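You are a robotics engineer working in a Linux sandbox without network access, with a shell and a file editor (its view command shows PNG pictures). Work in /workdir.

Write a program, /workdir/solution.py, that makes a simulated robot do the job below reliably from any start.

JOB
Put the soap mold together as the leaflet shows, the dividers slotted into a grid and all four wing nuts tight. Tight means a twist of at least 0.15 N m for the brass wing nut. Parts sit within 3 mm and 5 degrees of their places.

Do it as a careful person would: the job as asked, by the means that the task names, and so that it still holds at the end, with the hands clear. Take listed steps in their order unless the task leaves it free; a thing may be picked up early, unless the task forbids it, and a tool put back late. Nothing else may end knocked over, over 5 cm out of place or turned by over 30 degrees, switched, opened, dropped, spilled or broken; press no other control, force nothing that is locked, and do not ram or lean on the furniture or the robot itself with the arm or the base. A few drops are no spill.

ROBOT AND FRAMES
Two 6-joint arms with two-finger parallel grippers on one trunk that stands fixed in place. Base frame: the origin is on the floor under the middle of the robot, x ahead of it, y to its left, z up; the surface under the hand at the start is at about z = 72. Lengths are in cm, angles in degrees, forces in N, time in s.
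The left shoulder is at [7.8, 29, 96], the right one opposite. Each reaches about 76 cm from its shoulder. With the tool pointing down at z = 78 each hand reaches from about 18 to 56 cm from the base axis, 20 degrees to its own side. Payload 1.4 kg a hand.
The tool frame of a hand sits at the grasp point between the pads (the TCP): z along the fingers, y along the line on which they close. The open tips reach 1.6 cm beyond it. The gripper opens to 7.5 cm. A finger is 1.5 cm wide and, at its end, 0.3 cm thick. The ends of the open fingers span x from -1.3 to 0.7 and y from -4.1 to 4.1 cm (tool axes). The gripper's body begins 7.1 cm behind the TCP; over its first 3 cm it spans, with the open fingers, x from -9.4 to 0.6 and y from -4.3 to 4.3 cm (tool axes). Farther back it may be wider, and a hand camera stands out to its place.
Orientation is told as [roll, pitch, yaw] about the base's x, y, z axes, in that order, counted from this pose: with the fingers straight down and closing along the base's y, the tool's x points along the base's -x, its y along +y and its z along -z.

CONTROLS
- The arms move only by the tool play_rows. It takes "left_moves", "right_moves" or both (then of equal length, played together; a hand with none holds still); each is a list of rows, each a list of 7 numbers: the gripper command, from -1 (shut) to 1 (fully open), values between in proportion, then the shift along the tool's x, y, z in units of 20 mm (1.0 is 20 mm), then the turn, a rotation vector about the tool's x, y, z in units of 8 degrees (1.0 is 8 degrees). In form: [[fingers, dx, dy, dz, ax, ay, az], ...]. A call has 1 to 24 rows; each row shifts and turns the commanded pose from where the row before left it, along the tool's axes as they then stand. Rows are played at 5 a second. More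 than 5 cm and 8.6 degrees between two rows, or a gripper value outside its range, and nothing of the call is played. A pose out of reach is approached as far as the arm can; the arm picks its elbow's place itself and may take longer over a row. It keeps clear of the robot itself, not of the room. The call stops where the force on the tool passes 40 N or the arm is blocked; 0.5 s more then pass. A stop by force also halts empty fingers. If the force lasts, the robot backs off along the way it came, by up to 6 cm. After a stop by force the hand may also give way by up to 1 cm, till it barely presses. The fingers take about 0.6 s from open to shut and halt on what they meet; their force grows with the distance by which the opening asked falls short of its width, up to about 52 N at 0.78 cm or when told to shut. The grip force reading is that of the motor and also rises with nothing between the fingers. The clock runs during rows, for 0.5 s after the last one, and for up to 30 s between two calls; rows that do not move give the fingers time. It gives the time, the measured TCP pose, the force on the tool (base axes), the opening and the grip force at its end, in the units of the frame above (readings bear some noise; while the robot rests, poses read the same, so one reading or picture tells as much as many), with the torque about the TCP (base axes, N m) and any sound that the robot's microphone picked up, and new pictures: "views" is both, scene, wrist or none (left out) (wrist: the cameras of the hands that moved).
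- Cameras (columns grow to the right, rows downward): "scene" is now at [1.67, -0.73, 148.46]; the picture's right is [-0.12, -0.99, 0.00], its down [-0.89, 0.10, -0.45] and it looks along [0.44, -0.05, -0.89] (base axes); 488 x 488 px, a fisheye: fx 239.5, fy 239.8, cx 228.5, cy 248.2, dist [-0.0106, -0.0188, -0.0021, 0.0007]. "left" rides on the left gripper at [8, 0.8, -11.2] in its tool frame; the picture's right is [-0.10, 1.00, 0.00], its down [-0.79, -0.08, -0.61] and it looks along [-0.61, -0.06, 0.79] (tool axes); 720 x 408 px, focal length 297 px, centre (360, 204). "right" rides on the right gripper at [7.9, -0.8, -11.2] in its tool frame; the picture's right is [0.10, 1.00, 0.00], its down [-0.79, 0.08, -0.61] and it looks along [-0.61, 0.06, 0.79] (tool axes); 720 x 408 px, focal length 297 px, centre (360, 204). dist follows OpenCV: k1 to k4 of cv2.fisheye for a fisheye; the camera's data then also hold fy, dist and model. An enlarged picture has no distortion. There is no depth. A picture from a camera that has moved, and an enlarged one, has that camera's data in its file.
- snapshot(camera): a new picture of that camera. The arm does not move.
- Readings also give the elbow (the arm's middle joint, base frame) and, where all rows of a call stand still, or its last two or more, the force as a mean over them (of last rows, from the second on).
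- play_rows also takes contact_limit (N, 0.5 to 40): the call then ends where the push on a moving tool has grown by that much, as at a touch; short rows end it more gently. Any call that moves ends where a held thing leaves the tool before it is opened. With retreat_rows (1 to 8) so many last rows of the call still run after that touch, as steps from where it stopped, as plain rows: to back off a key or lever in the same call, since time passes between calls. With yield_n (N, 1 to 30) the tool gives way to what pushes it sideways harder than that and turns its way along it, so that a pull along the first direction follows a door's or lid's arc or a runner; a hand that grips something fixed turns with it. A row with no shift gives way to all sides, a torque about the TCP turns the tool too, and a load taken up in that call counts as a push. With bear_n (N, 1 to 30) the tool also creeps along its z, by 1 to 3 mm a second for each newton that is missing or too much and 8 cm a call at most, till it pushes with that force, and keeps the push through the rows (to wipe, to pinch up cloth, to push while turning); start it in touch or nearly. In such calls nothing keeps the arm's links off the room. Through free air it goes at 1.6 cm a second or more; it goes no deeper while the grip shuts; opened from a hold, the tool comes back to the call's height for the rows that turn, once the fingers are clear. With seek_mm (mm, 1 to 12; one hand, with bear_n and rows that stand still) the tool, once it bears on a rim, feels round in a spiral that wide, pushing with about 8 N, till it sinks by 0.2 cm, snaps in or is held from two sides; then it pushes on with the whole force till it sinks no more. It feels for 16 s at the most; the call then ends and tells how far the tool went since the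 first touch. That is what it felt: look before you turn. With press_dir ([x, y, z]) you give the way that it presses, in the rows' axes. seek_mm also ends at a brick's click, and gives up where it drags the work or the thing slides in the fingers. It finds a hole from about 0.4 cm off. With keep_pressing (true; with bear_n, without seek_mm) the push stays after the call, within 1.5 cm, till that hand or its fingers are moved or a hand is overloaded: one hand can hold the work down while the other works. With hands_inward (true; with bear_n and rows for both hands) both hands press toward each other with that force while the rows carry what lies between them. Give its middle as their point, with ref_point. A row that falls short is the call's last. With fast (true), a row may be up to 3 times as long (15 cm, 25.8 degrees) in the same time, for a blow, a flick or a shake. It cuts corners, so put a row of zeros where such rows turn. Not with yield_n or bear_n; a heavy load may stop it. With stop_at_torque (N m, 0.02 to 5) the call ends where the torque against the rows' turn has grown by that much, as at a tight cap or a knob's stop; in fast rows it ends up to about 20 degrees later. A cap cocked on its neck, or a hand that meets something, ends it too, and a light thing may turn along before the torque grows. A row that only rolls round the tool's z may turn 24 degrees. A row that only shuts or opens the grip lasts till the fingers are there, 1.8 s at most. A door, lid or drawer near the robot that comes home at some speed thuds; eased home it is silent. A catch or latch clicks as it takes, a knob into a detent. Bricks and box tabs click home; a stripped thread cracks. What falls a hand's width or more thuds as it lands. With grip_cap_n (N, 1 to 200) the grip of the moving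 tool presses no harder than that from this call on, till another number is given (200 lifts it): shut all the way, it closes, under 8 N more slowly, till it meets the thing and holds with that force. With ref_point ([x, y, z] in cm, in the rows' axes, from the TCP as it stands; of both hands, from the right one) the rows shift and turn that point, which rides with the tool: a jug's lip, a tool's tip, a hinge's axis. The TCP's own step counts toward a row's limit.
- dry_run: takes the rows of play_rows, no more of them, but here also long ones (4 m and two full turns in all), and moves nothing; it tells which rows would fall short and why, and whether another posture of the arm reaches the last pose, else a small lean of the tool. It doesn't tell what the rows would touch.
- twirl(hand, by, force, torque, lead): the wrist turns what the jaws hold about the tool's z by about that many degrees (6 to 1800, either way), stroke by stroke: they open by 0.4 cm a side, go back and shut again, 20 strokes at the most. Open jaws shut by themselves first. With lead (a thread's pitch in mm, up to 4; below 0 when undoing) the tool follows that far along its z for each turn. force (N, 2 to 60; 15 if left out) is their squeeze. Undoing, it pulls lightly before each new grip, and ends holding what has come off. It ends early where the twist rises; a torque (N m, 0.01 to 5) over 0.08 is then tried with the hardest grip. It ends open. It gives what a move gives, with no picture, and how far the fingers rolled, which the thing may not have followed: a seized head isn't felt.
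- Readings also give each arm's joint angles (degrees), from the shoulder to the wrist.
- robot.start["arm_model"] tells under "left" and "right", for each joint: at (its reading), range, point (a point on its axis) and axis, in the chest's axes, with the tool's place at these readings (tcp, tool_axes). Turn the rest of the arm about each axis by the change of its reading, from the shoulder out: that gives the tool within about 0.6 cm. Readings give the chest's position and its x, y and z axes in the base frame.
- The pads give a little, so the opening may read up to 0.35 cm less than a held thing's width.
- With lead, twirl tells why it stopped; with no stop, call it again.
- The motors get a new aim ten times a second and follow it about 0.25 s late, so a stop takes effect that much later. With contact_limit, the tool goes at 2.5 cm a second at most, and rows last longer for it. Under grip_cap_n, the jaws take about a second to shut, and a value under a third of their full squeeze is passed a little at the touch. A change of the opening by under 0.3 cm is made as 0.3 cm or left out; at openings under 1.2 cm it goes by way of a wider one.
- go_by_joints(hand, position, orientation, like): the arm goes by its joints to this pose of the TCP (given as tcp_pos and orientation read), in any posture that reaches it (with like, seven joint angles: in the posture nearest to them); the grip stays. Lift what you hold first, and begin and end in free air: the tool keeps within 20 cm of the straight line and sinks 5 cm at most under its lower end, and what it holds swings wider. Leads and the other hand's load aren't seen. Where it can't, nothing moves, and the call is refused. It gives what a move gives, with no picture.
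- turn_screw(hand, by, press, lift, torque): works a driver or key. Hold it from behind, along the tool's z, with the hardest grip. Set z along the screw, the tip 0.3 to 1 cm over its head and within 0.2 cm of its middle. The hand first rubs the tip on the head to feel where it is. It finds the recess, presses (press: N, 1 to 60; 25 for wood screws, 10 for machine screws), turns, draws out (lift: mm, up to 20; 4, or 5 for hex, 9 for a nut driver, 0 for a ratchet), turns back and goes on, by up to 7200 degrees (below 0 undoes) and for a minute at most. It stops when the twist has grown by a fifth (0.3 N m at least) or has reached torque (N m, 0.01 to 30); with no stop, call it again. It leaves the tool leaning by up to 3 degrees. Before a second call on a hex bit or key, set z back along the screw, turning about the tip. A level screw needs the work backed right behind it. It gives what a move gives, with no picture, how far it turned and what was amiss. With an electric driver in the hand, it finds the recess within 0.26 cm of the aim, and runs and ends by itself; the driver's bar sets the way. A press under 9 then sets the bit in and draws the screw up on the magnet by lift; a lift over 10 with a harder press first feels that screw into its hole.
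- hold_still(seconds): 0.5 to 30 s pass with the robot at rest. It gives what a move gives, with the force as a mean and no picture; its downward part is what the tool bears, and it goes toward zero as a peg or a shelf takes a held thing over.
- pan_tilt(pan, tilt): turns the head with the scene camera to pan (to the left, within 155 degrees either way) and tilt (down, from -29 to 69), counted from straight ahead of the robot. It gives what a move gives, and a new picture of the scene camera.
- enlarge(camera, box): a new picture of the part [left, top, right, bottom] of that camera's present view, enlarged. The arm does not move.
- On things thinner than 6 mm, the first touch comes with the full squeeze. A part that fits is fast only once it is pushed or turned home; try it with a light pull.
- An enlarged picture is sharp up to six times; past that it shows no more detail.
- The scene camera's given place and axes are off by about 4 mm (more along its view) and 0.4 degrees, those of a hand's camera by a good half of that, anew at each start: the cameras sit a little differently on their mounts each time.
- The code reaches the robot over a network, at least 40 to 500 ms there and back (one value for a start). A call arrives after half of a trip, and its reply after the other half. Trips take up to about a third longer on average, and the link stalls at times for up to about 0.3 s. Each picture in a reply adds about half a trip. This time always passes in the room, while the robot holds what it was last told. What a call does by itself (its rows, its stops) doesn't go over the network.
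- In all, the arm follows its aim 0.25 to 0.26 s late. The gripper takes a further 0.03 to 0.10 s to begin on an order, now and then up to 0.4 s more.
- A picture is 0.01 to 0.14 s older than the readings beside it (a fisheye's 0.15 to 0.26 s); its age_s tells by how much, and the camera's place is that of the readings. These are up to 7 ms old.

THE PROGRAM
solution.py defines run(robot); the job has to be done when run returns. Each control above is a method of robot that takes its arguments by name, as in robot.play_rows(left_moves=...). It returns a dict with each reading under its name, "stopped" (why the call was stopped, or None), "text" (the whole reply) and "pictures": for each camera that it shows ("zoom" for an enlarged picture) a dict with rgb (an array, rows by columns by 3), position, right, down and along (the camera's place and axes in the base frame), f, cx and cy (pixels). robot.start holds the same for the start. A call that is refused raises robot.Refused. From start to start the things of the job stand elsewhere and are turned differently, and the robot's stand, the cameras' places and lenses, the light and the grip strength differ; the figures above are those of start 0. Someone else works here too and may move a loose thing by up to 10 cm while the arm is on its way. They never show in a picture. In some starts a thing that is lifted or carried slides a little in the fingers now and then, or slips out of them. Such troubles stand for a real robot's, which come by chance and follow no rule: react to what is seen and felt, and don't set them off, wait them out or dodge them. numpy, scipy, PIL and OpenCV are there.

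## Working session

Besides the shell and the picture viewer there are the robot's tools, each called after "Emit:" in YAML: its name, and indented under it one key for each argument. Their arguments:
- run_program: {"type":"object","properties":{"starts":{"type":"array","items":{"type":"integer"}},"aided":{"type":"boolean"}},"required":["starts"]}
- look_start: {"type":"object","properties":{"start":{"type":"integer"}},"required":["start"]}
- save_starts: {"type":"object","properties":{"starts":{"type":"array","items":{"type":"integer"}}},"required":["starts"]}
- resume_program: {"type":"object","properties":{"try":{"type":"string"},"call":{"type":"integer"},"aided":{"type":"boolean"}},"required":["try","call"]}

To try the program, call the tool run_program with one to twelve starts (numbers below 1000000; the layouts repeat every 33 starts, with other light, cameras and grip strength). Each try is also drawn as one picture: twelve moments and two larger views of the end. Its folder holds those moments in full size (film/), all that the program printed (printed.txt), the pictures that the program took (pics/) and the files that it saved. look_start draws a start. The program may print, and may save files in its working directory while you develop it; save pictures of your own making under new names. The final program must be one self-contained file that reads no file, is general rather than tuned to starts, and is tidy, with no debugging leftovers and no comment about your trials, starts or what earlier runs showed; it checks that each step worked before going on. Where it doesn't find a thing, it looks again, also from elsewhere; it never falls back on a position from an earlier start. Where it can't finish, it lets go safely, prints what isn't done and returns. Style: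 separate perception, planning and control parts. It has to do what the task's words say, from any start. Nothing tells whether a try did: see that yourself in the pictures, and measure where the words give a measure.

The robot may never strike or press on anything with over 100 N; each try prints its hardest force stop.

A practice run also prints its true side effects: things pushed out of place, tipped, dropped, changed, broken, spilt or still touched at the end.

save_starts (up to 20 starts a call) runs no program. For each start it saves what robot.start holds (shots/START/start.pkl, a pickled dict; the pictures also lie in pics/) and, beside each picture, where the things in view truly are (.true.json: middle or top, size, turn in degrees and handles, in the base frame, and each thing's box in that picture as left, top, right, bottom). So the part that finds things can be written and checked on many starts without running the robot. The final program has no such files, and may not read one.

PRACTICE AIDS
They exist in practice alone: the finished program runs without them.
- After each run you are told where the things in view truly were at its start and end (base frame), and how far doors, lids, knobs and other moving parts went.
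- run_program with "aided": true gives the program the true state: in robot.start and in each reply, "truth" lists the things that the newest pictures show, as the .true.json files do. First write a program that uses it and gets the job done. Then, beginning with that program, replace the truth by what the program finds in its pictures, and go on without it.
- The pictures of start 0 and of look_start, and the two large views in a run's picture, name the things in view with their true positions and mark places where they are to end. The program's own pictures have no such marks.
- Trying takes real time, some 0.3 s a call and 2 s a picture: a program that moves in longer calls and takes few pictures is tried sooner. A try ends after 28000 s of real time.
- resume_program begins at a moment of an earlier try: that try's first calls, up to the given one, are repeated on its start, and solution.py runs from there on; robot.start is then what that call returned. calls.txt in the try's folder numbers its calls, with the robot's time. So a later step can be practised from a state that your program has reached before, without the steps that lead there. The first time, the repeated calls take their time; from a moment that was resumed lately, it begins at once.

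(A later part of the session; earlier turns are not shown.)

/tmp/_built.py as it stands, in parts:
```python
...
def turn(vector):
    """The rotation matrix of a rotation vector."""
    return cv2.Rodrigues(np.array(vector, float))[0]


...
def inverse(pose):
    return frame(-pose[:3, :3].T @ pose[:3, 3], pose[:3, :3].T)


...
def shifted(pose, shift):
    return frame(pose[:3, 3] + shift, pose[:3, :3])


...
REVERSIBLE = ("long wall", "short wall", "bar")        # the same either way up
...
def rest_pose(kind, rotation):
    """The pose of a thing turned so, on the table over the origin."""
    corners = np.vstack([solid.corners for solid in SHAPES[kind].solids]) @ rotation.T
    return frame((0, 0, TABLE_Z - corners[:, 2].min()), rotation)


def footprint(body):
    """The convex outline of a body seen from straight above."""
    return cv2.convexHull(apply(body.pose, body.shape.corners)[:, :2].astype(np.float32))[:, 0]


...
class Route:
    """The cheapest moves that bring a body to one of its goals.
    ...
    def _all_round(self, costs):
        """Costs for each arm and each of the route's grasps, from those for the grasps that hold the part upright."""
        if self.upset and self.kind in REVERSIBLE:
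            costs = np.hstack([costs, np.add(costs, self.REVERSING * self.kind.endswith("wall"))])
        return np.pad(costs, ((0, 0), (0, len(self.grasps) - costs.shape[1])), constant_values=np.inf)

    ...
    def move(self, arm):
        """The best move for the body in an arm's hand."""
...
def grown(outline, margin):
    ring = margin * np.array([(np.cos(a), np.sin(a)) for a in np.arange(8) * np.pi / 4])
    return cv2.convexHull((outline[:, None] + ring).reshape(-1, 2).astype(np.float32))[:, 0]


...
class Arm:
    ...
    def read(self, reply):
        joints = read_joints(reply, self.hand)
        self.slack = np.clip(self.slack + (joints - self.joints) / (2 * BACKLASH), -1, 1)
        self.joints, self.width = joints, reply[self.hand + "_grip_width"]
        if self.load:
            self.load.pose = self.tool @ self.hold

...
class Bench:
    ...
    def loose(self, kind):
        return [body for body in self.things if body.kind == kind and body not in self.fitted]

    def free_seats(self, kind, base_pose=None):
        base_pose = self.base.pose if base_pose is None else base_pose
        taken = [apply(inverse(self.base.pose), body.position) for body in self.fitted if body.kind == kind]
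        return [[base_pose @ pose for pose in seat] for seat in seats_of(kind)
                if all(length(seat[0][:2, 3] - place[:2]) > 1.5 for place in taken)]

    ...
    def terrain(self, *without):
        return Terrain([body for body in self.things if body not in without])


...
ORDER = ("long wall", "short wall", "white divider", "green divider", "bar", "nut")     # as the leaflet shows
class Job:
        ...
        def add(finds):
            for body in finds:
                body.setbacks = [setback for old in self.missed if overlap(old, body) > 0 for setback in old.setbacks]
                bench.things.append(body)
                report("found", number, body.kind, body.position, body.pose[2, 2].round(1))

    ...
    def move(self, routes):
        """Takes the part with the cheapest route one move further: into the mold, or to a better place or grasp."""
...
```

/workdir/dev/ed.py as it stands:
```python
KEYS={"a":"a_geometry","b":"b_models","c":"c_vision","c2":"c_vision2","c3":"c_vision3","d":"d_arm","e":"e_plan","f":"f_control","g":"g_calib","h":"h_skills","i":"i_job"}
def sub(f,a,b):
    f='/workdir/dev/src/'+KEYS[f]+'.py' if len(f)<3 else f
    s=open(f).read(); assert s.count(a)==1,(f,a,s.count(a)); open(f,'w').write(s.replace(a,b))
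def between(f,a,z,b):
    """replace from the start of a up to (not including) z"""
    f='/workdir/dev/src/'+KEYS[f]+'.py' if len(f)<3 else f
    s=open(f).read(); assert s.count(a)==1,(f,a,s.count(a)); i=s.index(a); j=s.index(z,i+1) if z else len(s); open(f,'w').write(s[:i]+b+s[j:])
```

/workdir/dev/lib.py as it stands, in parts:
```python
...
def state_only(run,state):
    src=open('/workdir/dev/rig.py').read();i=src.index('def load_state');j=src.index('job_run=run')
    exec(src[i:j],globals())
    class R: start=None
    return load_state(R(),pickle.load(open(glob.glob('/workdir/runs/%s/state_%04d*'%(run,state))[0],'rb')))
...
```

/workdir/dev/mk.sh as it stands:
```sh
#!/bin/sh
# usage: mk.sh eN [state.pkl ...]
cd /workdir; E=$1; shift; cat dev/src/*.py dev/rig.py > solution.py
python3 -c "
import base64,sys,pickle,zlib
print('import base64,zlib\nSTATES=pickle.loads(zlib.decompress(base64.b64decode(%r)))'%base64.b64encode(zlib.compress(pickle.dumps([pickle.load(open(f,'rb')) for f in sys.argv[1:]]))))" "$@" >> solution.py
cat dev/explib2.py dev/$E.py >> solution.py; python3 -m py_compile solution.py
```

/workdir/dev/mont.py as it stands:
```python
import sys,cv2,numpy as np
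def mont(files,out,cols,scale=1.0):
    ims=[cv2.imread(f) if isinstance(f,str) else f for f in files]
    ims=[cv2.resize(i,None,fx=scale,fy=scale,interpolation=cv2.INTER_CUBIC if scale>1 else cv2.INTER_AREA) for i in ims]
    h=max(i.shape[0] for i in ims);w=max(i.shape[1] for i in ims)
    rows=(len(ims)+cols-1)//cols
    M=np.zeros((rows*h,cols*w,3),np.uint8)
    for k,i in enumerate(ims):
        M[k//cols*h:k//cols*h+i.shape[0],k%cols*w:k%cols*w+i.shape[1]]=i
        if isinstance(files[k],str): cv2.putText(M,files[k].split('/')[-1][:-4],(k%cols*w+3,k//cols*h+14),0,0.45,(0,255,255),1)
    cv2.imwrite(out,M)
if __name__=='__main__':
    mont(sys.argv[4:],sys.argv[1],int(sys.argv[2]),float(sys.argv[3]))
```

Emit:
run_program:
  starts: [103,63,118,86,87,88,89,90,91,92,93,94]
  aided: true

```text
start 103: the program ran to its end; ended at 41 s after 13 calls; force stops 0; side effects: none; picture: runs/055_start103/film.png
truly, at the start (base frame, cm): long mold wall middle [45.5, 6.5, 74.5], turned -3.0 degrees; short mold wall middle [57.9, -38.3, 74.5], turned 81.0 degrees; dark clamp bar middle [47.5, -58.6, 72.6], turned -135.0 degrees; long mold wall middle [57.1, 13.3, 74.5], turned 4.0 degrees; short mold wall middle [64.9, -39.1, 74.5], turned -78.0 degrees; dark clamp bar middle [34.0, 34.1, 72.6], turned -66.0 degrees; long white divider middle [53.4, 26.6, 75.0], turned 6.0 degrees; long white divider middle [53.9, 22.4, 75.0], turned 6.0 degrees; short green divider middle [47.1, -32.7, 75.0], turned -21.0 degrees; short green divider middle [45.6, -36.6, 75.0], turned -21.0 degrees; short green divider middle [44.1, -40.5, 75.0], turned -21.0 degrees; short green divider middle [42.6, -44.5, 75.0], turned -21.0 degrees; brass wing nut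 middle [72.9, 6.9, 72.7], turned -7.0 degrees; brass wing nut middle [38.3, -23.0, 72.7], turned -94.0 degrees; brass wing nut middle [35.5, -1.8, 72.7], turned 48.0 degrees; brass wing nut middle [34.3, -9.2, 72.7], turned -153.0 degrees
truly, at the end (base frame, cm): long mold wall middle [45.5, 6.5, 74.5], turned -3.0 degrees; short mold wall middle [57.9, -38.3, 74.5], turned 81.0 degrees; dark clamp bar middle [47.5, -58.6, 72.6], turned -135.0 degrees; long mold wall middle [57.1, 13.3, 74.5], turned 4.0 degrees; short mold wall middle [64.9, -39.1, 74.5], turned -78.0 degrees; dark clamp bar middle [34.0, 34.1, 72.6], turned -66.0 degrees; long white divider middle [53.4, 26.6, 75.0], turned 6.0 degrees; long white divider middle [53.9, 22.4, 75.0], turned 6.0 degrees; short green divider middle [47.1, -32.7, 75.0], turned -21.0 degrees; short green divider middle [45.6, -36.6, 75.0], turned -21.0 degrees; short green divider middle [44.1, -40.5, 75.0], turned -21.0 degrees; short green divider middle [42.6, -44.5, 75.0], turned -21.0 degrees; brass wing nut middle [72.9, 6.9, 72.7], turned -7.0 degrees; brass wing nut middle [38.3, -23.0, 72.7], turned -94.0 degrees; brass wing nut middle [35.5, -1.8, 72.7], turned 48.0 degrees; brass wing nut middle [34.3, -9.2, 72.7], turned -153.0 degrees
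EXC AttributeError("'list' object has no attribute 'shape'") [('bring_base_near', 3566), ('persist', 3322), ('step', 3558), ('route', 3503), ('__init__', 1841), ('_all_round', 1848)]
wall 119 s, cpu 29 s, 14 calls

start 63: the program ran to its end; ended at 44 s after 13 calls; force stops 0; side effects: none; picture: runs/055_start63/film.png
truly, at the start (base frame, cm): long mold wall middle [53.0, 13.0, 74.5], turned 0.0 degrees; short mold wall middle [59.9, -36.4, 74.5], turned -90.0 degrees; dark clamp bar middle [32.2, -51.2, 72.6], turned -164.0 degrees; long mold wall middle [39.7, 18.3, 74.5], turned 173.0 degrees; short mold wall middle [72.0, -40.7, 74.5], turned 156.0 degrees; dark clamp bar middle [56.4, 38.8, 72.6], turned 170.0 degrees; long white divider middle [52.0, 29.1, 75.0], turned 0.0 degrees; long white divider middle [52.0, 24.9, 75.0], turned 0.0 degrees; short green divider middle [47.1, -28.8, 75.0], turned 12.0 degrees; short green divider middle [48.0, -32.9, 75.0], turned 12.0 degrees; short green divider middle [48.9, -37.0, 75.0], turned 12.0 degrees; short green divider middle [49.7, -41.1, 75.0], turned 12.0 degrees; brass wing nut middle [37.5, -13.6, 72.7], turned 136.0 degrees; brass wing nut middle [36.7, -19.9, 72.7], turned -95.0 degrees; brass wing nut middle [30.8, -0.2, 72.7], turned 154.0 degrees; brass wing nut middle [27.6, -29.3, 72.7], turned -16.0 degrees
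truly, at the end (base frame, cm): long mold wall middle [53.0, 13.0, 74.5], turned 0.0 degrees; short mold wall middle [59.9, -36.4, 74.5], turned -90.0 degrees; dark clamp bar middle [32.2, -51.2, 72.6], turned -164.0 degrees; long mold wall middle [39.7, 18.3, 74.5], turned 173.0 degrees; short mold wall middle [72.0, -40.7, 74.5], turned 156.0 degrees; dark clamp bar middle [56.4, 38.8, 72.6], turned 170.0 degrees; long white divider middle [52.0, 29.1, 75.0], turned 0.0 degrees; long white divider middle [52.0, 24.9, 75.0], turned 0.0 degrees; short green divider middle [47.1, -28.8, 75.0], turned 12.0 degrees; short green divider middle [48.0, -32.9, 75.0], turned 12.0 degrees; short green divider middle [48.9, -37.0, 75.0], turned 12.0 degrees; short green divider middle [49.7, -41.1, 75.0], turned 12.0 degrees; brass wing nut middle [37.5, -13.6, 72.7], turned 136.0 degrees; brass wing nut middle [36.7, -19.9, 72.7], turned -95.0 degrees; brass wing nut middle [30.8, -0.2, 72.7], turned 154.0 degrees; brass wing nut middle [27.6, -29.3, 72.7], turned -16.0 degrees
EXC AttributeError("'list' object has no attribute 'shape'") [('bring_base_near', 3566), ('persist', 3322), ('step', 3558), ('route', 3503), ('__init__', 1841), ('_all_round', 1848)]
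wall 121 s, cpu 28 s, 14 calls

start 118: the program ran to its end; ended at 40 s after 13 calls; force stops 0; side effects: none; picture: runs/055_start118/film.png
truly, at the start (base frame, cm): long mold wall middle [51.9, 17.9, 74.5], turned -6.0 degrees; short mold wall middle [46.3, -44.2, 74.5], turned 179.0 degrees; dark clamp bar middle [51.4, -55.4, 72.6], turned -179.0 degrees; long mold wall middle [55.4, 24.5, 74.5], turned 2.0 degrees; short mold wall middle [73.5, -41.1, 74.5], turned 60.0 degrees; dark clamp bar middle [41.7, 41.3, 72.6], turned 106.0 degrees; long white divider middle [59.4, 35.6, 75.0], turned 11.0 degrees; long white divider middle [60.2, 31.5, 75.0], turned 11.0 degrees; short green divider middle [43.2, -24.9, 75.0], turned -8.0 degrees; short green divider middle [42.6, -29.1, 75.0], turned -8.0 degrees; short green divider middle [42.0, -33.3, 75.0], turned -8.0 degrees; short green divider middle [41.5, -37.4, 75.0], turned -8.0 degrees; brass wing nut middle [34.8, 5.6, 72.7], turned -59.0 degrees; brass wing nut middle [29.6, -15.0, 72.7], turned 16.0 degrees; wide divider holder middle [42.3, -31.2, 73.0], turned -98.0 degrees; narrow divider holder middle [59.8, 33.5, 73.0], turned -79.0 degrees
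truly, at the end (base frame, cm): long mold wall middle [51.9, 17.9, 74.5], turned -6.0 degrees; short mold wall middle [46.3, -44.2, 74.5], turned 179.0 degrees; dark clamp bar middle [51.4, -55.4, 72.6], turned -179.0 degrees; long mold wall middle [55.4, 24.5, 74.5], turned 2.0 degrees; short mold wall middle [73.5, -41.1, 74.5], turned 60.0 degrees; dark clamp bar middle [41.7, 41.3, 72.6], turned 106.0 degrees; long white divider middle [59.4, 35.6, 75.0], turned 11.0 degrees; long white divider middle [60.2, 31.5, 75.0], turned 11.0 degrees; short green divider middle [43.2, -24.9, 75.0], turned -8.0 degrees; short green divider middle [42.6, -29.1, 75.0], turned -8.0 degrees; short green divider middle [42.0, -33.3, 75.0], turned -8.0 degrees; short green divider middle [41.5, -37.4, 75.0], turned -8.0 degrees; brass wing nut middle [34.8, 5.6, 72.7], turned -59.0 degrees; brass wing nut middle [29.6, -15.0, 72.7], turned 16.0 degrees; brass wing nut middle [26.9, 13.1, 72.7], turned 110.0 degrees; wide divider holder middle [42.3, -31.2, 73.0], turned -98.0 degrees
EXC AttributeError("'list' object has no attribute 'shape'") [('bring_base_near', 3566), ('persist', 3322), ('step', 3558), ('route', 3503), ('__init__', 1841), ('_all_round', 1848)]
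wall 124 s, cpu 28 s, 14 calls

start 86: the program ran to its end; ended at 46 s after 13 calls; force stops 0; side effects: none; picture: runs/055_start86/film.png
truly, at the start (base frame, cm): long mold wall middle [53.0, 18.0, 74.5], turned 0.0 degrees; short mold wall middle [65.4, -43.2, 74.5], turned -5.0 degrees; dark clamp bar middle [37.1, -50.6, 72.6], turned -155.0 degrees; long mold wall middle [53.8, 23.8, 74.5], turned 5.0 degrees; short mold wall middle [69.3, -32.6, 74.5], turned -164.0 degrees; dark clamp bar middle [49.5, 41.7, 72.6], turned -2.0 degrees; long white divider middle [51.5, 34.2, 75.0], turned 1.0 degrees; long white divider middle [51.6, 30.0, 75.0], turned 1.0 degrees; short green divider middle [45.9, -22.0, 75.0], turned -6.0 degrees; short green divider middle [45.5, -26.2, 75.0], turned -6.0 degrees; short green divider middle [45.0, -30.3, 75.0], turned -6.0 degrees; short green divider middle [44.6, -34.5, 75.0], turned -6.0 degrees; brass wing nut middle [35.1, 18.5, 72.7], turned -154.0 degrees; brass wing nut middle [32.1, -20.4, 72.7], turned -115.0 degrees; brass wing nut middle [38.2, 7.8, 72.7], turned -39.0 degrees; brass wing nut middle [37.6, -15.3, 72.7], turned 161.0 degrees
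truly, at the end (base frame, cm): long mold wall middle [53.0, 18.0, 74.5], turned 0.0 degrees; short mold wall middle [65.4, -43.2, 74.5], turned -5.0 degrees; dark clamp bar middle [37.1, -50.6, 72.6], turned -155.0 degrees; long mold wall middle [53.8, 23.8, 74.5], turned 5.0 degrees; short mold wall middle [69.3, -32.6, 74.5], turned -164.0 degrees; dark clamp bar middle [49.5, 41.7, 72.6], turned -2.0 degrees; long white divider middle [51.5, 34.2, 75.0], turned 1.0 degrees; long white divider middle [51.6, 30.0, 75.0], turned 1.0 degrees; short green divider middle [45.9, -22.0, 75.0], turned -6.0 degrees; short green divider middle [45.5, -26.2, 75.0], turned -6.0 degrees; short green divider middle [45.0, -30.3, 75.0], turned -6.0 degrees; short green divider middle [44.6, -34.5, 75.0], turned -6.0 degrees; brass wing nut middle [35.1, 18.5, 72.7], turned -154.0 degrees; brass wing nut middle [32.1, -20.4, 72.7], turned -115.0 degrees; brass wing nut middle [38.2, 7.8, 72.7], turned -39.0 degrees; brass wing nut middle [37.6, -15.3, 72.7], turned 161.0 degrees
EXC AttributeError("'list' object has no attribute 'shape'") [('bring_base_near', 3566), ('persist', 3322), ('step', 3558), ('route', 3503), ('__init__', 1841), ('_all_round', 1848)]
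wall 140 s, cpu 29 s, 14 calls

start 87: the program ran to its end; ended at 44 s after 13 calls; force stops 0; side effects: none; picture: runs/055_start87/film.png
truly, at the start (base frame, cm): long mold wall middle [48.1, 22.6, 74.5], turned 3.0 degrees; short mold wall middle [28.0, -27.7, 74.5], turned 171.0 degrees; dark clamp bar middle [60.7, -44.1, 72.6], turned -73.0 degrees; long mold wall middle [55.9, 28.7, 74.5], turned 3.0 degrees; short mold wall middle [64.2, -27.5, 74.5], turned -16.0 degrees; dark clamp bar middle [57.0, 54.0, 72.6], turned -5.0 degrees; long white divider middle [51.3, 42.6, 75.0], turned 11.0 degrees; long white divider middle [52.1, 38.5, 75.0], turned 11.0 degrees; short green divider middle [47.0, -17.7, 75.0], turned 0.0 degrees; short green divider middle [47.0, -21.9, 75.0], turned 0.0 degrees; short green divider middle [47.0, -26.1, 75.0], turned 0.0 degrees; short green divider middle [47.0, -30.3, 75.0], turned 0.0 degrees; brass wing nut middle [33.3, 6.4, 72.7], turned 146.0 degrees; brass wing nut middle [35.2, -8.3, 72.7], turned 39.0 degrees; brass wing nut middle [39.3, 16.4, 72.7], turned 133.0 degrees; brass wing nut middle [38.0, 4.1, 72.7], turned -88.0 degrees
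truly, at the end (base frame, cm): long mold wall middle [48.1, 22.6, 74.5], turned 3.0 degrees; short mold wall middle [28.0, -27.7, 74.5], turned 171.0 degrees; dark clamp bar middle [60.7, -44.1, 72.6], turned -73.0 degrees; long mold wall middle [55.9, 28.7, 74.5], turned 3.0 degrees; short mold wall middle [64.2, -27.5, 74.5], turned -16.0 degrees; dark clamp bar middle [57.0, 54.0, 72.6], turned -5.0 degrees; long white divider middle [51.3, 42.6, 75.0], turned 11.0 degrees; long white divider middle [52.1, 38.5, 75.0], turned 11.0 degrees; short green divider middle [47.0, -17.7, 75.0], turned 0.0 degrees; short green divider middle [47.0, -21.9, 75.0], turned 0.0 degrees; short green divider middle [47.0, -26.1, 75.0], turned 0.0 degrees; short green divider middle [47.0, -30.3, 75.0], turned 0.0 degrees; brass wing nut middle [33.3, 6.4, 72.7], turned 146.0 degrees; brass wing nut middle [35.2, -8.3, 72.7], turned 39.0 degrees; brass wing nut middle [39.3, 16.4, 72.7], turned 133.0 degrees; brass wing nut middle [38.0, 4.1, 72.7], turned -88.0 degrees
EXC AttributeError("'list' object has no attribute 'shape'") [('bring_base_near', 3566), ('persist', 3322), ('step', 3558), ('route', 3503), ('__init__', 1841), ('_all_round', 1848)]
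wall 121 s, cpu 31 s, 14 calls

start 88: the program ran to its end; ended at 40 s after 13 calls; force stops 0; side effects: none; picture: runs/055_start88/film.png
truly, at the start (base frame, cm): long mold wall middle [54.4, 18.9, 74.5], turned 2.0 degrees; short mold wall middle [66.0, -28.0, 74.5], turned -95.0 degrees; dark clamp bar middle [51.7, -49.5, 72.6], turned -166.0 degrees; long mold wall middle [52.0, 23.8, 74.5], turned 1.0 degrees; short mold wall middle [65.4, -42.1, 74.5], turned -172.0 degrees; dark clamp bar middle [63.0, 48.3, 72.6], turned 167.0 degrees; long white divider middle [51.7, 35.5, 75.0], turned 8.0 degrees; long white divider middle [52.2, 31.3, 75.0], turned 8.0 degrees; short green divider middle [50.0, -23.6, 75.0], turned -10.0 degrees; short green divider middle [49.3, -27.8, 75.0], turned -10.0 degrees; short green divider middle [48.5, -31.9, 75.0], turned -10.0 degrees; short green divider middle [47.8, -36.0, 75.0], turned -10.0 degrees; brass wing nut middle [40.1, 6.2, 72.7], turned 43.0 degrees; brass wing nut middle [29.8, -0.3, 72.7], turned 109.0 degrees; brass wing nut middle [37.2, -25.4, 72.7], turned 6.0 degrees; brass wing nut middle [61.2, -28.4, 72.7], turned 59.0 degrees
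truly, at the end (base frame, cm): long mold wall middle [54.4, 18.9, 74.5], turned 2.0 degrees; short mold wall middle [66.0, -28.0, 74.5], turned -95.0 degrees; dark clamp bar middle [51.7, -49.5, 72.6], turned -166.0 degrees; long mold wall middle [52.0, 23.8, 74.5], turned 1.0 degrees; short mold wall middle [65.4, -42.1, 74.5], turned -172.0 degrees; dark clamp bar middle [63.0, 48.3, 72.6], turned 167.0 degrees; long white divider middle [51.7, 35.5, 75.0], turned 8.0 degrees; long white divider middle [52.2, 31.3, 75.0], turned 8.0 degrees; short green divider middle [50.0, -23.6, 75.0], turned -10.0 degrees; short green divider middle [49.3, -27.8, 75.0], turned -10.0 degrees; short green divider middle [48.5, -31.9, 75.0], turned -10.0 degrees; short green divider middle [47.8, -36.0, 75.0], turned -10.0 degrees; brass wing nut middle [40.1, 6.2, 72.7], turned 43.0 degrees; brass wing nut middle [29.8, -0.3, 72.7], turned 109.0 degrees; brass wing nut middle [37.2, -25.4, 72.7], turned 6.0 degrees; brass wing nut middle [61.2, -28.4, 72.7], turned 59.0 degrees
EXC AttributeError("'list' object has no attribute 'shape'") [('bring_base_near', 3566), ('persist', 3322), ('step', 3558), ('route', 3503), ('__init__', 1841), ('_all_round', 1848)]
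wall 118 s, cpu 29 s, 14 calls

start 89: the program ran to its end; ended at 45 s after 13 calls; force stops 0; side effects: none; picture: runs/055_start89/film.png
truly, at the start (base frame, cm): long mold wall middle [39.4, 18.1, 74.5], turned 7.0 degrees; short mold wall middle [28.0, -20.6, 74.5], turned -112.0 degrees; dark clamp bar middle [49.3, -51.9, 72.6], turned -26.0 degrees; long mold wall middle [58.7, 24.3, 74.5], turned 0.0 degrees; short mold wall middle [79.0, -35.6, 74.5], turned -68.0 degrees; dark clamp bar middle [64.5, 43.7, 72.6], turned 174.0 degrees; long white divider middle [54.8, 34.2, 75.0], turned 0.0 degrees; long white divider middle [54.8, 30.0, 75.0], turned 0.0 degrees; short green divider middle [47.3, -28.0, 75.0], turned 9.0 degrees; short green divider middle [47.9, -32.2, 75.0], turned 9.0 degrees; short green divider middle [48.6, -36.3, 75.0], turned 9.0 degrees; short green divider middle [49.2, -40.5, 75.0], turned 9.0 degrees; brass wing nut middle [39.9, 9.2, 72.7], turned 156.0 degrees; brass wing nut middle [37.6, -11.9, 72.7], turned 44.0 degrees; brass wing nut middle [47.5, -21.2, 72.7], turned -169.0 degrees; narrow divider holder middle [54.8, 32.1, 73.0], turned -90.0 degrees
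truly, at the end (base frame, cm): long mold wall middle [39.4, 18.1, 74.5], turned 7.0 degrees; short mold wall middle [28.0, -20.6, 74.5], turned -112.0 degrees; dark clamp bar middle [49.3, -51.9, 72.6], turned -26.0 degrees; long mold wall middle [58.7, 24.3, 74.5], turned 0.0 degrees; short mold wall middle [79.0, -35.6, 74.5], turned -68.0 degrees; dark clamp bar middle [64.5, 43.7, 72.6], turned 174.0 degrees; long white divider middle [54.8, 34.2, 75.0], turned 0.0 degrees; long white divider middle [54.8, 30.0, 75.0], turned 0.0 degrees; short green divider middle [47.3, -28.0, 75.0], turned 9.0 degrees; short green divider middle [47.9, -32.2, 75.0], turned 9.0 degrees; short green divider middle [48.6, -36.3, 75.0], turned 9.0 degrees; short green divider middle [49.2, -40.5, 75.0], turned 9.0 degrees; brass wing nut middle [39.9, 9.2, 72.7], turned 156.0 degrees; brass wing nut middle [37.6, -11.9, 72.7], turned 44.0 degrees; brass wing nut middle [69.0, -9.4, 72.7], turned -104.0 degrees; brass wing nut middle [47.5, -21.2, 72.7], turned -169.0 degrees
EXC AttributeError("'list' object has no attribute 'shape'") [('bring_base_near', 3566), ('persist', 3322), ('step', 3558), ('route', 3503), ('__init__', 1841), ('_all_round', 1848)]
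wall 126 s, cpu 28 s, 14 calls

start 90: the program ran to its end; ended at 43 s after 13 calls; force stops 0; side effects: none; picture: runs/055_start90/film.png
truly, at the start (base frame, cm): long mold wall middle [56.7, 18.0, 74.5], turned 3.0 degrees; short mold wall middle [50.9, -40.0, 74.5], turned -178.0 degrees; dark clamp bar middle [48.6, -52.4, 72.6], turned 127.0 degrees; long mold wall middle [54.9, 23.8, 74.5], turned -4.0 degrees; short mold wall middle [58.4, -26.4, 74.5], turned -86.0 degrees; dark clamp bar middle [52.0, 45.7, 72.6], turned -16.0 degrees; long white divider middle [52.6, 36.1, 75.0], turned -3.0 degrees; long white divider middle [52.4, 31.9, 75.0], turned -3.0 degrees; short green divider middle [43.1, -21.7, 75.0], turned -3.0 degrees; short green divider middle [42.9, -25.9, 75.0], turned -3.0 degrees; short green divider middle [42.7, -30.1, 75.0], turned -3.0 degrees; short green divider middle [42.5, -34.3, 75.0], turned -3.0 degrees; brass wing nut middle [36.4, 22.9, 72.7], turned 56.0 degrees; brass wing nut middle [37.5, -1.8, 72.7], turned -30.0 degrees; brass wing nut middle [29.3, -0.3, 72.7], turned -156.0 degrees; brass wing nut middle [39.7, 10.6, 72.7], turned 62.0 degrees
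truly, at the end (base frame, cm): long mold wall middle [56.7, 18.0, 74.5], turned 3.0 degrees; short mold wall middle [50.9, -40.0, 74.5], turned -178.0 degrees; dark clamp bar middle [48.6, -52.4, 72.6], turned 127.0 degrees; long mold wall middle [54.9, 23.8, 74.5], turned -4.0 degrees; short mold wall middle [58.4, -26.4, 74.5], turned -86.0 degrees; dark clamp bar middle [52.0, 45.7, 72.6], turned -16.0 degrees; long white divider middle [52.6, 36.1, 75.0], turned -3.0 degrees; long white divider middle [52.4, 31.9, 75.0], turned -3.0 degrees; short green divider middle [43.1, -21.7, 75.0], turned -3.0 degrees; short green divider middle [42.9, -25.9, 75.0], turned -3.0 degrees; short green divider middle [42.7, -30.1, 75.0], turned -3.0 degrees; short green divider middle [42.5, -34.3, 75.0], turned -3.0 degrees; brass wing nut middle [36.4, 22.9, 72.7], turned 56.0 degrees; brass wing nut middle [37.5, -1.8, 72.7], turned -30.0 degrees; brass wing nut middle [29.3, -0.3, 72.7], turned -156.0 degrees; brass wing nut middle [39.7, 10.6, 72.7], turned 62.0 degrees
EXC AttributeError("'list' object has no attribute 'shape'") [('bring_base_near', 3566), ('persist', 3322), ('step', 3558), ('route', 3503), ('__init__', 1841), ('_all_round', 1848)]
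wall 118 s, cpu 30 s, 14 calls

start 91: the program ran to its end; ended at 38 s after 13 calls; force stops 0; side effects: none; picture: runs/055_start91/film.png
truly, at the start (base frame, cm): long mold wall middle [53.0, 23.0, 74.5], turned 0.0 degrees; short mold wall middle [60.1, -21.6, 74.5], turned -87.0 degrees; dark clamp bar middle [47.9, -44.8, 72.6], turned 91.0 degrees; long mold wall middle [62.5, 28.5, 74.5], turned -178.0 degrees; short mold wall middle [71.0, -26.4, 74.5], turned 21.0 degrees; dark clamp bar middle [41.6, 50.2, 72.6], turned 180.0 degrees; long white divider middle [57.6, 39.7, 75.0], turned 8.0 degrees; long white divider middle [58.2, 35.6, 75.0], turned 8.0 degrees; short green divider middle [49.1, -18.0, 75.0], turned 0.0 degrees; short green divider middle [49.1, -22.2, 75.0], turned 0.0 degrees; short green divider middle [49.1, -26.4, 75.0], turned 0.0 degrees; short green divider middle [49.1, -30.6, 75.0], turned 0.0 degrees; brass wing nut middle [32.1, 0.2, 72.7], turned -56.0 degrees; brass wing nut middle [34.7, 20.5, 72.7], turned 24.0 degrees; brass wing nut middle [38.6, 2.7, 72.7], turned -149.0 degrees; wide divider holder middle [49.1, -24.3, 73.0], turned -90.0 degrees
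truly, at the end (base frame, cm): long mold wall middle [53.0, 23.0, 74.5], turned 0.0 degrees; short mold wall middle [60.1, -21.6, 74.5], turned -87.0 degrees; dark clamp bar middle [47.9, -44.8, 72.6], turned 91.0 degrees; long mold wall middle [62.5, 28.5, 74.5], turned -178.0 degrees; short mold wall middle [71.0, -26.4, 74.5], turned 21.0 degrees; dark clamp bar middle [41.6, 50.2, 72.6], turned 180.0 degrees; long white divider middle [57.6, 39.7, 75.0], turned 8.0 degrees; long white divider middle [58.2, 35.6, 75.0], turned 8.0 degrees; short green divider middle [49.1, -18.0, 75.0], turned 0.0 degrees; short green divider middle [49.1, -22.2, 75.0], turned 0.0 degrees; short green divider middle [49.1, -26.4, 75.0], turned 0.0 degrees; short green divider middle [49.1, -30.6, 75.0], turned 0.0 degrees; brass wing nut middle [26.1, 24.7, 72.7], turned -141.0 degrees; brass wing nut middle [32.1, 0.2, 72.7], turned -56.0 degrees; brass wing nut middle [34.7, 20.5, 72.7], turned 24.0 degrees; brass wing nut middle [38.6, 2.7, 72.7], turned -149.0 degrees
EXC AttributeError("'list' object has no attribute 'shape'") [('bring_base_near', 3566), ('persist', 3322), ('step', 3558), ('route', 3503), ('__init__', 1841), ('_all_round', 1848)]
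wall 141 s, cpu 27 s, 14 calls

start 92: the program ran to its end; ended at 42 s after 13 calls; force stops 0; side effects: none; picture: runs/055_start92/film.png
truly, at the start (base frame, cm): long mold wall middle [55.4, 7.4, 74.5], turned 5.0 degrees; short mold wall middle [69.0, -61.0, 74.5], turned 143.0 degrees; dark clamp bar middle [59.8, -43.9, 72.6], turned 92.0 degrees; long mold wall middle [63.0, 14.0, 74.5], turned -1.0 degrees; short mold wall middle [68.9, -17.0, 74.5], turned 92.0 degrees; dark clamp bar middle [45.8, 32.4, 72.6], turned -168.0 degrees; long white divider middle [50.8, 24.9, 75.0], turned 3.0 degrees; long white divider middle [51.0, 20.7, 75.0], turned 3.0 degrees; short green divider middle [42.0, -34.0, 75.0], turned 3.0 degrees; short green divider middle [42.2, -38.2, 75.0], turned 3.0 degrees; short green divider middle [42.4, -42.4, 75.0], turned 3.0 degrees; short green divider middle [42.6, -46.6, 75.0], turned 3.0 degrees; brass wing nut middle [29.4, -13.5, 72.7], turned -23.0 degrees; brass wing nut middle [30.0, -20.6, 72.7], turned -20.0 degrees; brass wing nut middle [39.5, -28.1, 72.7], turned -37.0 degrees; brass wing nut middle [37.4, -7.9, 72.7], turned -28.0 degrees
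truly, at the end (base frame, cm): long mold wall middle [55.4, 7.4, 74.5], turned 5.0 degrees; short mold wall middle [69.0, -61.0, 74.5], turned 143.0 degrees; dark clamp bar middle [59.8, -43.9, 72.6], turned 92.0 degrees; long mold wall middle [63.0, 14.0, 74.5], turned -1.0 degrees; short mold wall middle [68.9, -17.0, 74.5], turned 92.0 degrees; dark clamp bar middle [45.8, 32.4, 72.6], turned -168.0 degrees; long white divider middle [50.8, 24.9, 75.0], turned 3.0 degrees; long white divider middle [51.0, 20.7, 75.0], turned 3.0 degrees; short green divider middle [42.0, -34.0, 75.0], turned 3.0 degrees; short green divider middle [42.2, -38.2, 75.0], turned 3.0 degrees; short green divider middle [42.4, -42.4, 75.0], turned 3.0 degrees; short green divider middle [42.6, -46.6, 75.0], turned 3.0 degrees; brass wing nut middle [29.4, -13.5, 72.7], turned -23.0 degrees; brass wing nut middle [30.0, -20.6, 72.7], turned -20.0 degrees; brass wing nut middle [39.5, -28.1, 72.7], turned -37.0 degrees; brass wing nut middle [37.4, -7.9, 72.7], turned -28.0 degrees
EXC AttributeError("'list' object has no attribute 'shape'") [('bring_base_near', 3566), ('persist', 3322), ('step', 3558), ('route', 3503), ('__init__', 1841), ('_all_round', 1848)]
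wall 144 s, cpu 29 s, 14 calls

start 93: the program ran to its end; ended at 47 s after 13 calls; force stops 0; side effects: none; picture: runs/055_start93/film.png
truly, at the start (base frame, cm): long mold wall middle [47.5, 11.8, 74.5], turned -2.0 degrees; short mold wall middle [64.7, -30.1, 74.5], turned 4.0 degrees; dark clamp bar middle [60.1, -46.4, 72.6], turned 8.0 degrees; long mold wall middle [50.5, 19.8, 74.5], turned 0.0 degrees; short mold wall middle [58.9, -56.0, 74.5], turned 167.0 degrees; dark clamp bar middle [32.0, 37.3, 72.6], turned 13.0 degrees; long white divider middle [54.0, 31.0, 75.0], turned -2.0 degrees; long white divider middle [53.9, 26.8, 75.0], turned -2.0 degrees; short green divider middle [47.0, -27.4, 75.0], turned 0.0 degrees; short green divider middle [47.0, -31.6, 75.0], turned 0.0 degrees; short green divider middle [47.0, -35.8, 75.0], turned 0.0 degrees; short green divider middle [47.1, -40.0, 75.0], turned 0.0 degrees; brass wing nut middle [28.4, -17.1, 72.7], turned 84.0 degrees; brass wing nut middle [34.8, -2.1, 72.7], turned 76.0 degrees; brass wing nut middle [32.0, -11.6, 72.7], turned -57.0 degrees; brass wing nut middle [38.1, -20.9, 72.7], turned -143.0 degrees
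truly, at the end (base frame, cm): long mold wall middle [47.5, 11.8, 74.5], turned -2.0 degrees; short mold wall middle [64.7, -30.1, 74.5], turned 4.0 degrees; dark clamp bar middle [60.1, -46.4, 72.6], turned 8.0 degrees; long mold wall middle [50.5, 19.8, 74.5], turned 0.0 degrees; short mold wall middle [58.9, -56.0, 74.5], turned 167.0 degrees; dark clamp bar middle [32.0, 37.3, 72.6], turned 13.0 degrees; long white divider middle [54.0, 31.0, 75.0], turned -2.0 degrees; long white divider middle [53.9, 26.8, 75.0], turned -2.0 degrees; short green divider middle [47.0, -27.4, 75.0], turned 0.0 degrees; short green divider middle [47.0, -31.6, 75.0], turned 0.0 degrees; short green divider middle [47.0, -35.8, 75.0], turned 0.0 degrees; short green divider middle [47.1, -40.0, 75.0], turned 0.0 degrees; brass wing nut middle [28.4, -17.1, 72.7], turned 84.0 degrees; brass wing nut middle [34.8, -2.1, 72.7], turned 76.0 degrees; brass wing nut middle [32.0, -11.6, 72.7], turned -57.0 degrees; brass wing nut middle [38.1, -20.9, 72.7], turned -143.0 degrees
EXC AttributeError("'list' object has no attribute 'shape'") [('bring_base_near', 3566), ('persist', 3322), ('step', 3558), ('route', 3503), ('__init__', 1841), ('_all_round', 1848)]
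wall 138 s, cpu 29 s, 14 calls

start 94: the program ran to its end; ended at 40 s after 13 calls; force stops 0; side effects: none; picture: runs/055_start94/film.png
truly, at the start (base frame, cm): long mold wall middle [40.6, 22.4, 74.5], turned 173.0 degrees; short mold wall middle [56.4, -23.3, 74.5], turned 92.0 degrees; dark clamp bar middle [69.0, -32.4, 72.6], turned -40.0 degrees; long mold wall middle [51.6, 29.4, 74.5], turned -1.0 degrees; short mold wall middle [36.7, -39.5, 74.5], turned 175.0 degrees; dark clamp bar middle [68.0, 47.1, 72.6], turned 131.0 degrees; long white divider middle [47.5, 38.7, 75.0], turned -2.0 degrees; long white divider middle [47.4, 34.5, 75.0], turned -2.0 degrees; short green divider middle [45.3, -15.9, 75.0], turned 7.0 degrees; short green divider middle [45.8, -20.1, 75.0], turned 7.0 degrees; short green divider middle [46.3, -24.3, 75.0], turned 7.0 degrees; short green divider middle [46.8, -28.4, 75.0], turned 7.0 degrees; brass wing nut middle [32.2, -2.6, 72.7], turned 103.0 degrees; brass wing nut middle [37.9, -3.2, 72.7], turned 125.0 degrees; brass wing nut middle [32.1, -16.9, 72.7], turned -130.0 degrees; brass wing nut middle [39.3, 4.7, 72.7], turned -164.0 degrees
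truly, at the end (base frame, cm): long mold wall middle [40.6, 22.4, 74.5], turned 173.0 degrees; short mold wall middle [56.4, -23.3, 74.5], turned 92.0 degrees; dark clamp bar middle [69.0, -32.4, 72.6], turned -40.0 degrees; long mold wall middle [51.6, 29.4, 74.5], turned -1.0 degrees; short mold wall middle [36.7, -39.5, 74.5], turned 175.0 degrees; dark clamp bar middle [68.0, 47.1, 72.6], turned 131.0 degrees; long white divider middle [47.5, 38.7, 75.0], turned -2.0 degrees; long white divider middle [47.4, 34.5, 75.0], turned -2.0 degrees; short green divider middle [45.3, -15.9, 75.0], turned 7.0 degrees; short green divider middle [45.8, -20.1, 75.0], turned 7.0 degrees; short green divider middle [46.3, -24.3, 75.0], turned 7.0 degrees; short green divider middle [46.8, -28.4, 75.0], turned 7.0 degrees; brass wing nut middle [32.2, -2.6, 72.7], turned 103.0 degrees; brass wing nut middle [37.9, -3.2, 72.7], turned 125.0 degrees; brass wing nut middle [32.1, -16.9, 72.7], turned -130.0 degrees; brass wing nut middle [39.3, 4.7, 72.7], turned -164.0 degrees
EXC AttributeError("'list' object has no attribute 'shape'") [('bring_base_near', 3566), ('persist', 3322), ('step', 3558), ('route', 3503), ('__init__', 1841), ('_all_round', 1848)]
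wall 112 s, cpu 28 s, 14 calls
```

```bash
cd /workdir/dev; cat > p.py <<'E'
from ed import *
sub('e','''        if self.upset and self.kind in REVERSIBLE:
            costs = np.hstack([costs, np.add(costs, self.REVERSING * self.kind.endswith("wall"))])
''','''        costs = np.array(costs)
        if self.upset and self.kind in REVERSIBLE:
            costs = np.hstack([costs, costs + self.REVERSING * self.kind.endswith("wall")])
''')
E
python3 p.py; cd ..; cat > dev/smoke.py <<'E'
exec(open('/workdir/dev/lib.py').read())
rig,bench=state_only('053_start67',115)
for kind in ORDER:
    body=bench.loose(kind)[0]
    for fallen in (False,True)[:1+(kind in ('short wall','bar','green divider'))]:
        keep=body.pose
        if fallen: body.pose=shifted(rest_pose(kind,turn(Z*1.)@turn(X*np.pi/2)),np.r_[56,-3,0])
        route=Route(rig.arms,body,sum(bench.free_seats(kind),[]),bench.terrain(body),None,[grown(footprint(bench.base),3)])
        cost,pick=route.pick()
        arm=pick.arm;arm.load=body;arm.hold=inverse(pick.grasp)
        print(kind,fallen,round(cost,2),route.move(arm).purpose,flush=True)
        arm.load=arm.hold=None;body.pose=keep
E
time python3 dev/smoke.py; sh dev/mk.sh e22; rm -rf dev/bak/src_055; cp -r dev/src dev/bak/src_056
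```

```text
long wall False 0.66 fit
short wall False 0.29 fit
short wall True 5.26 pass
white divider False 0.06 fit
green divider False 0.02 fit
green divider True 6.59 pass
bar False 0.0 fit
bar True 4.21 pass
nut False 0.63 fit
real	0m4.593s
user	0m4.691s
sys	0m0.104s
```

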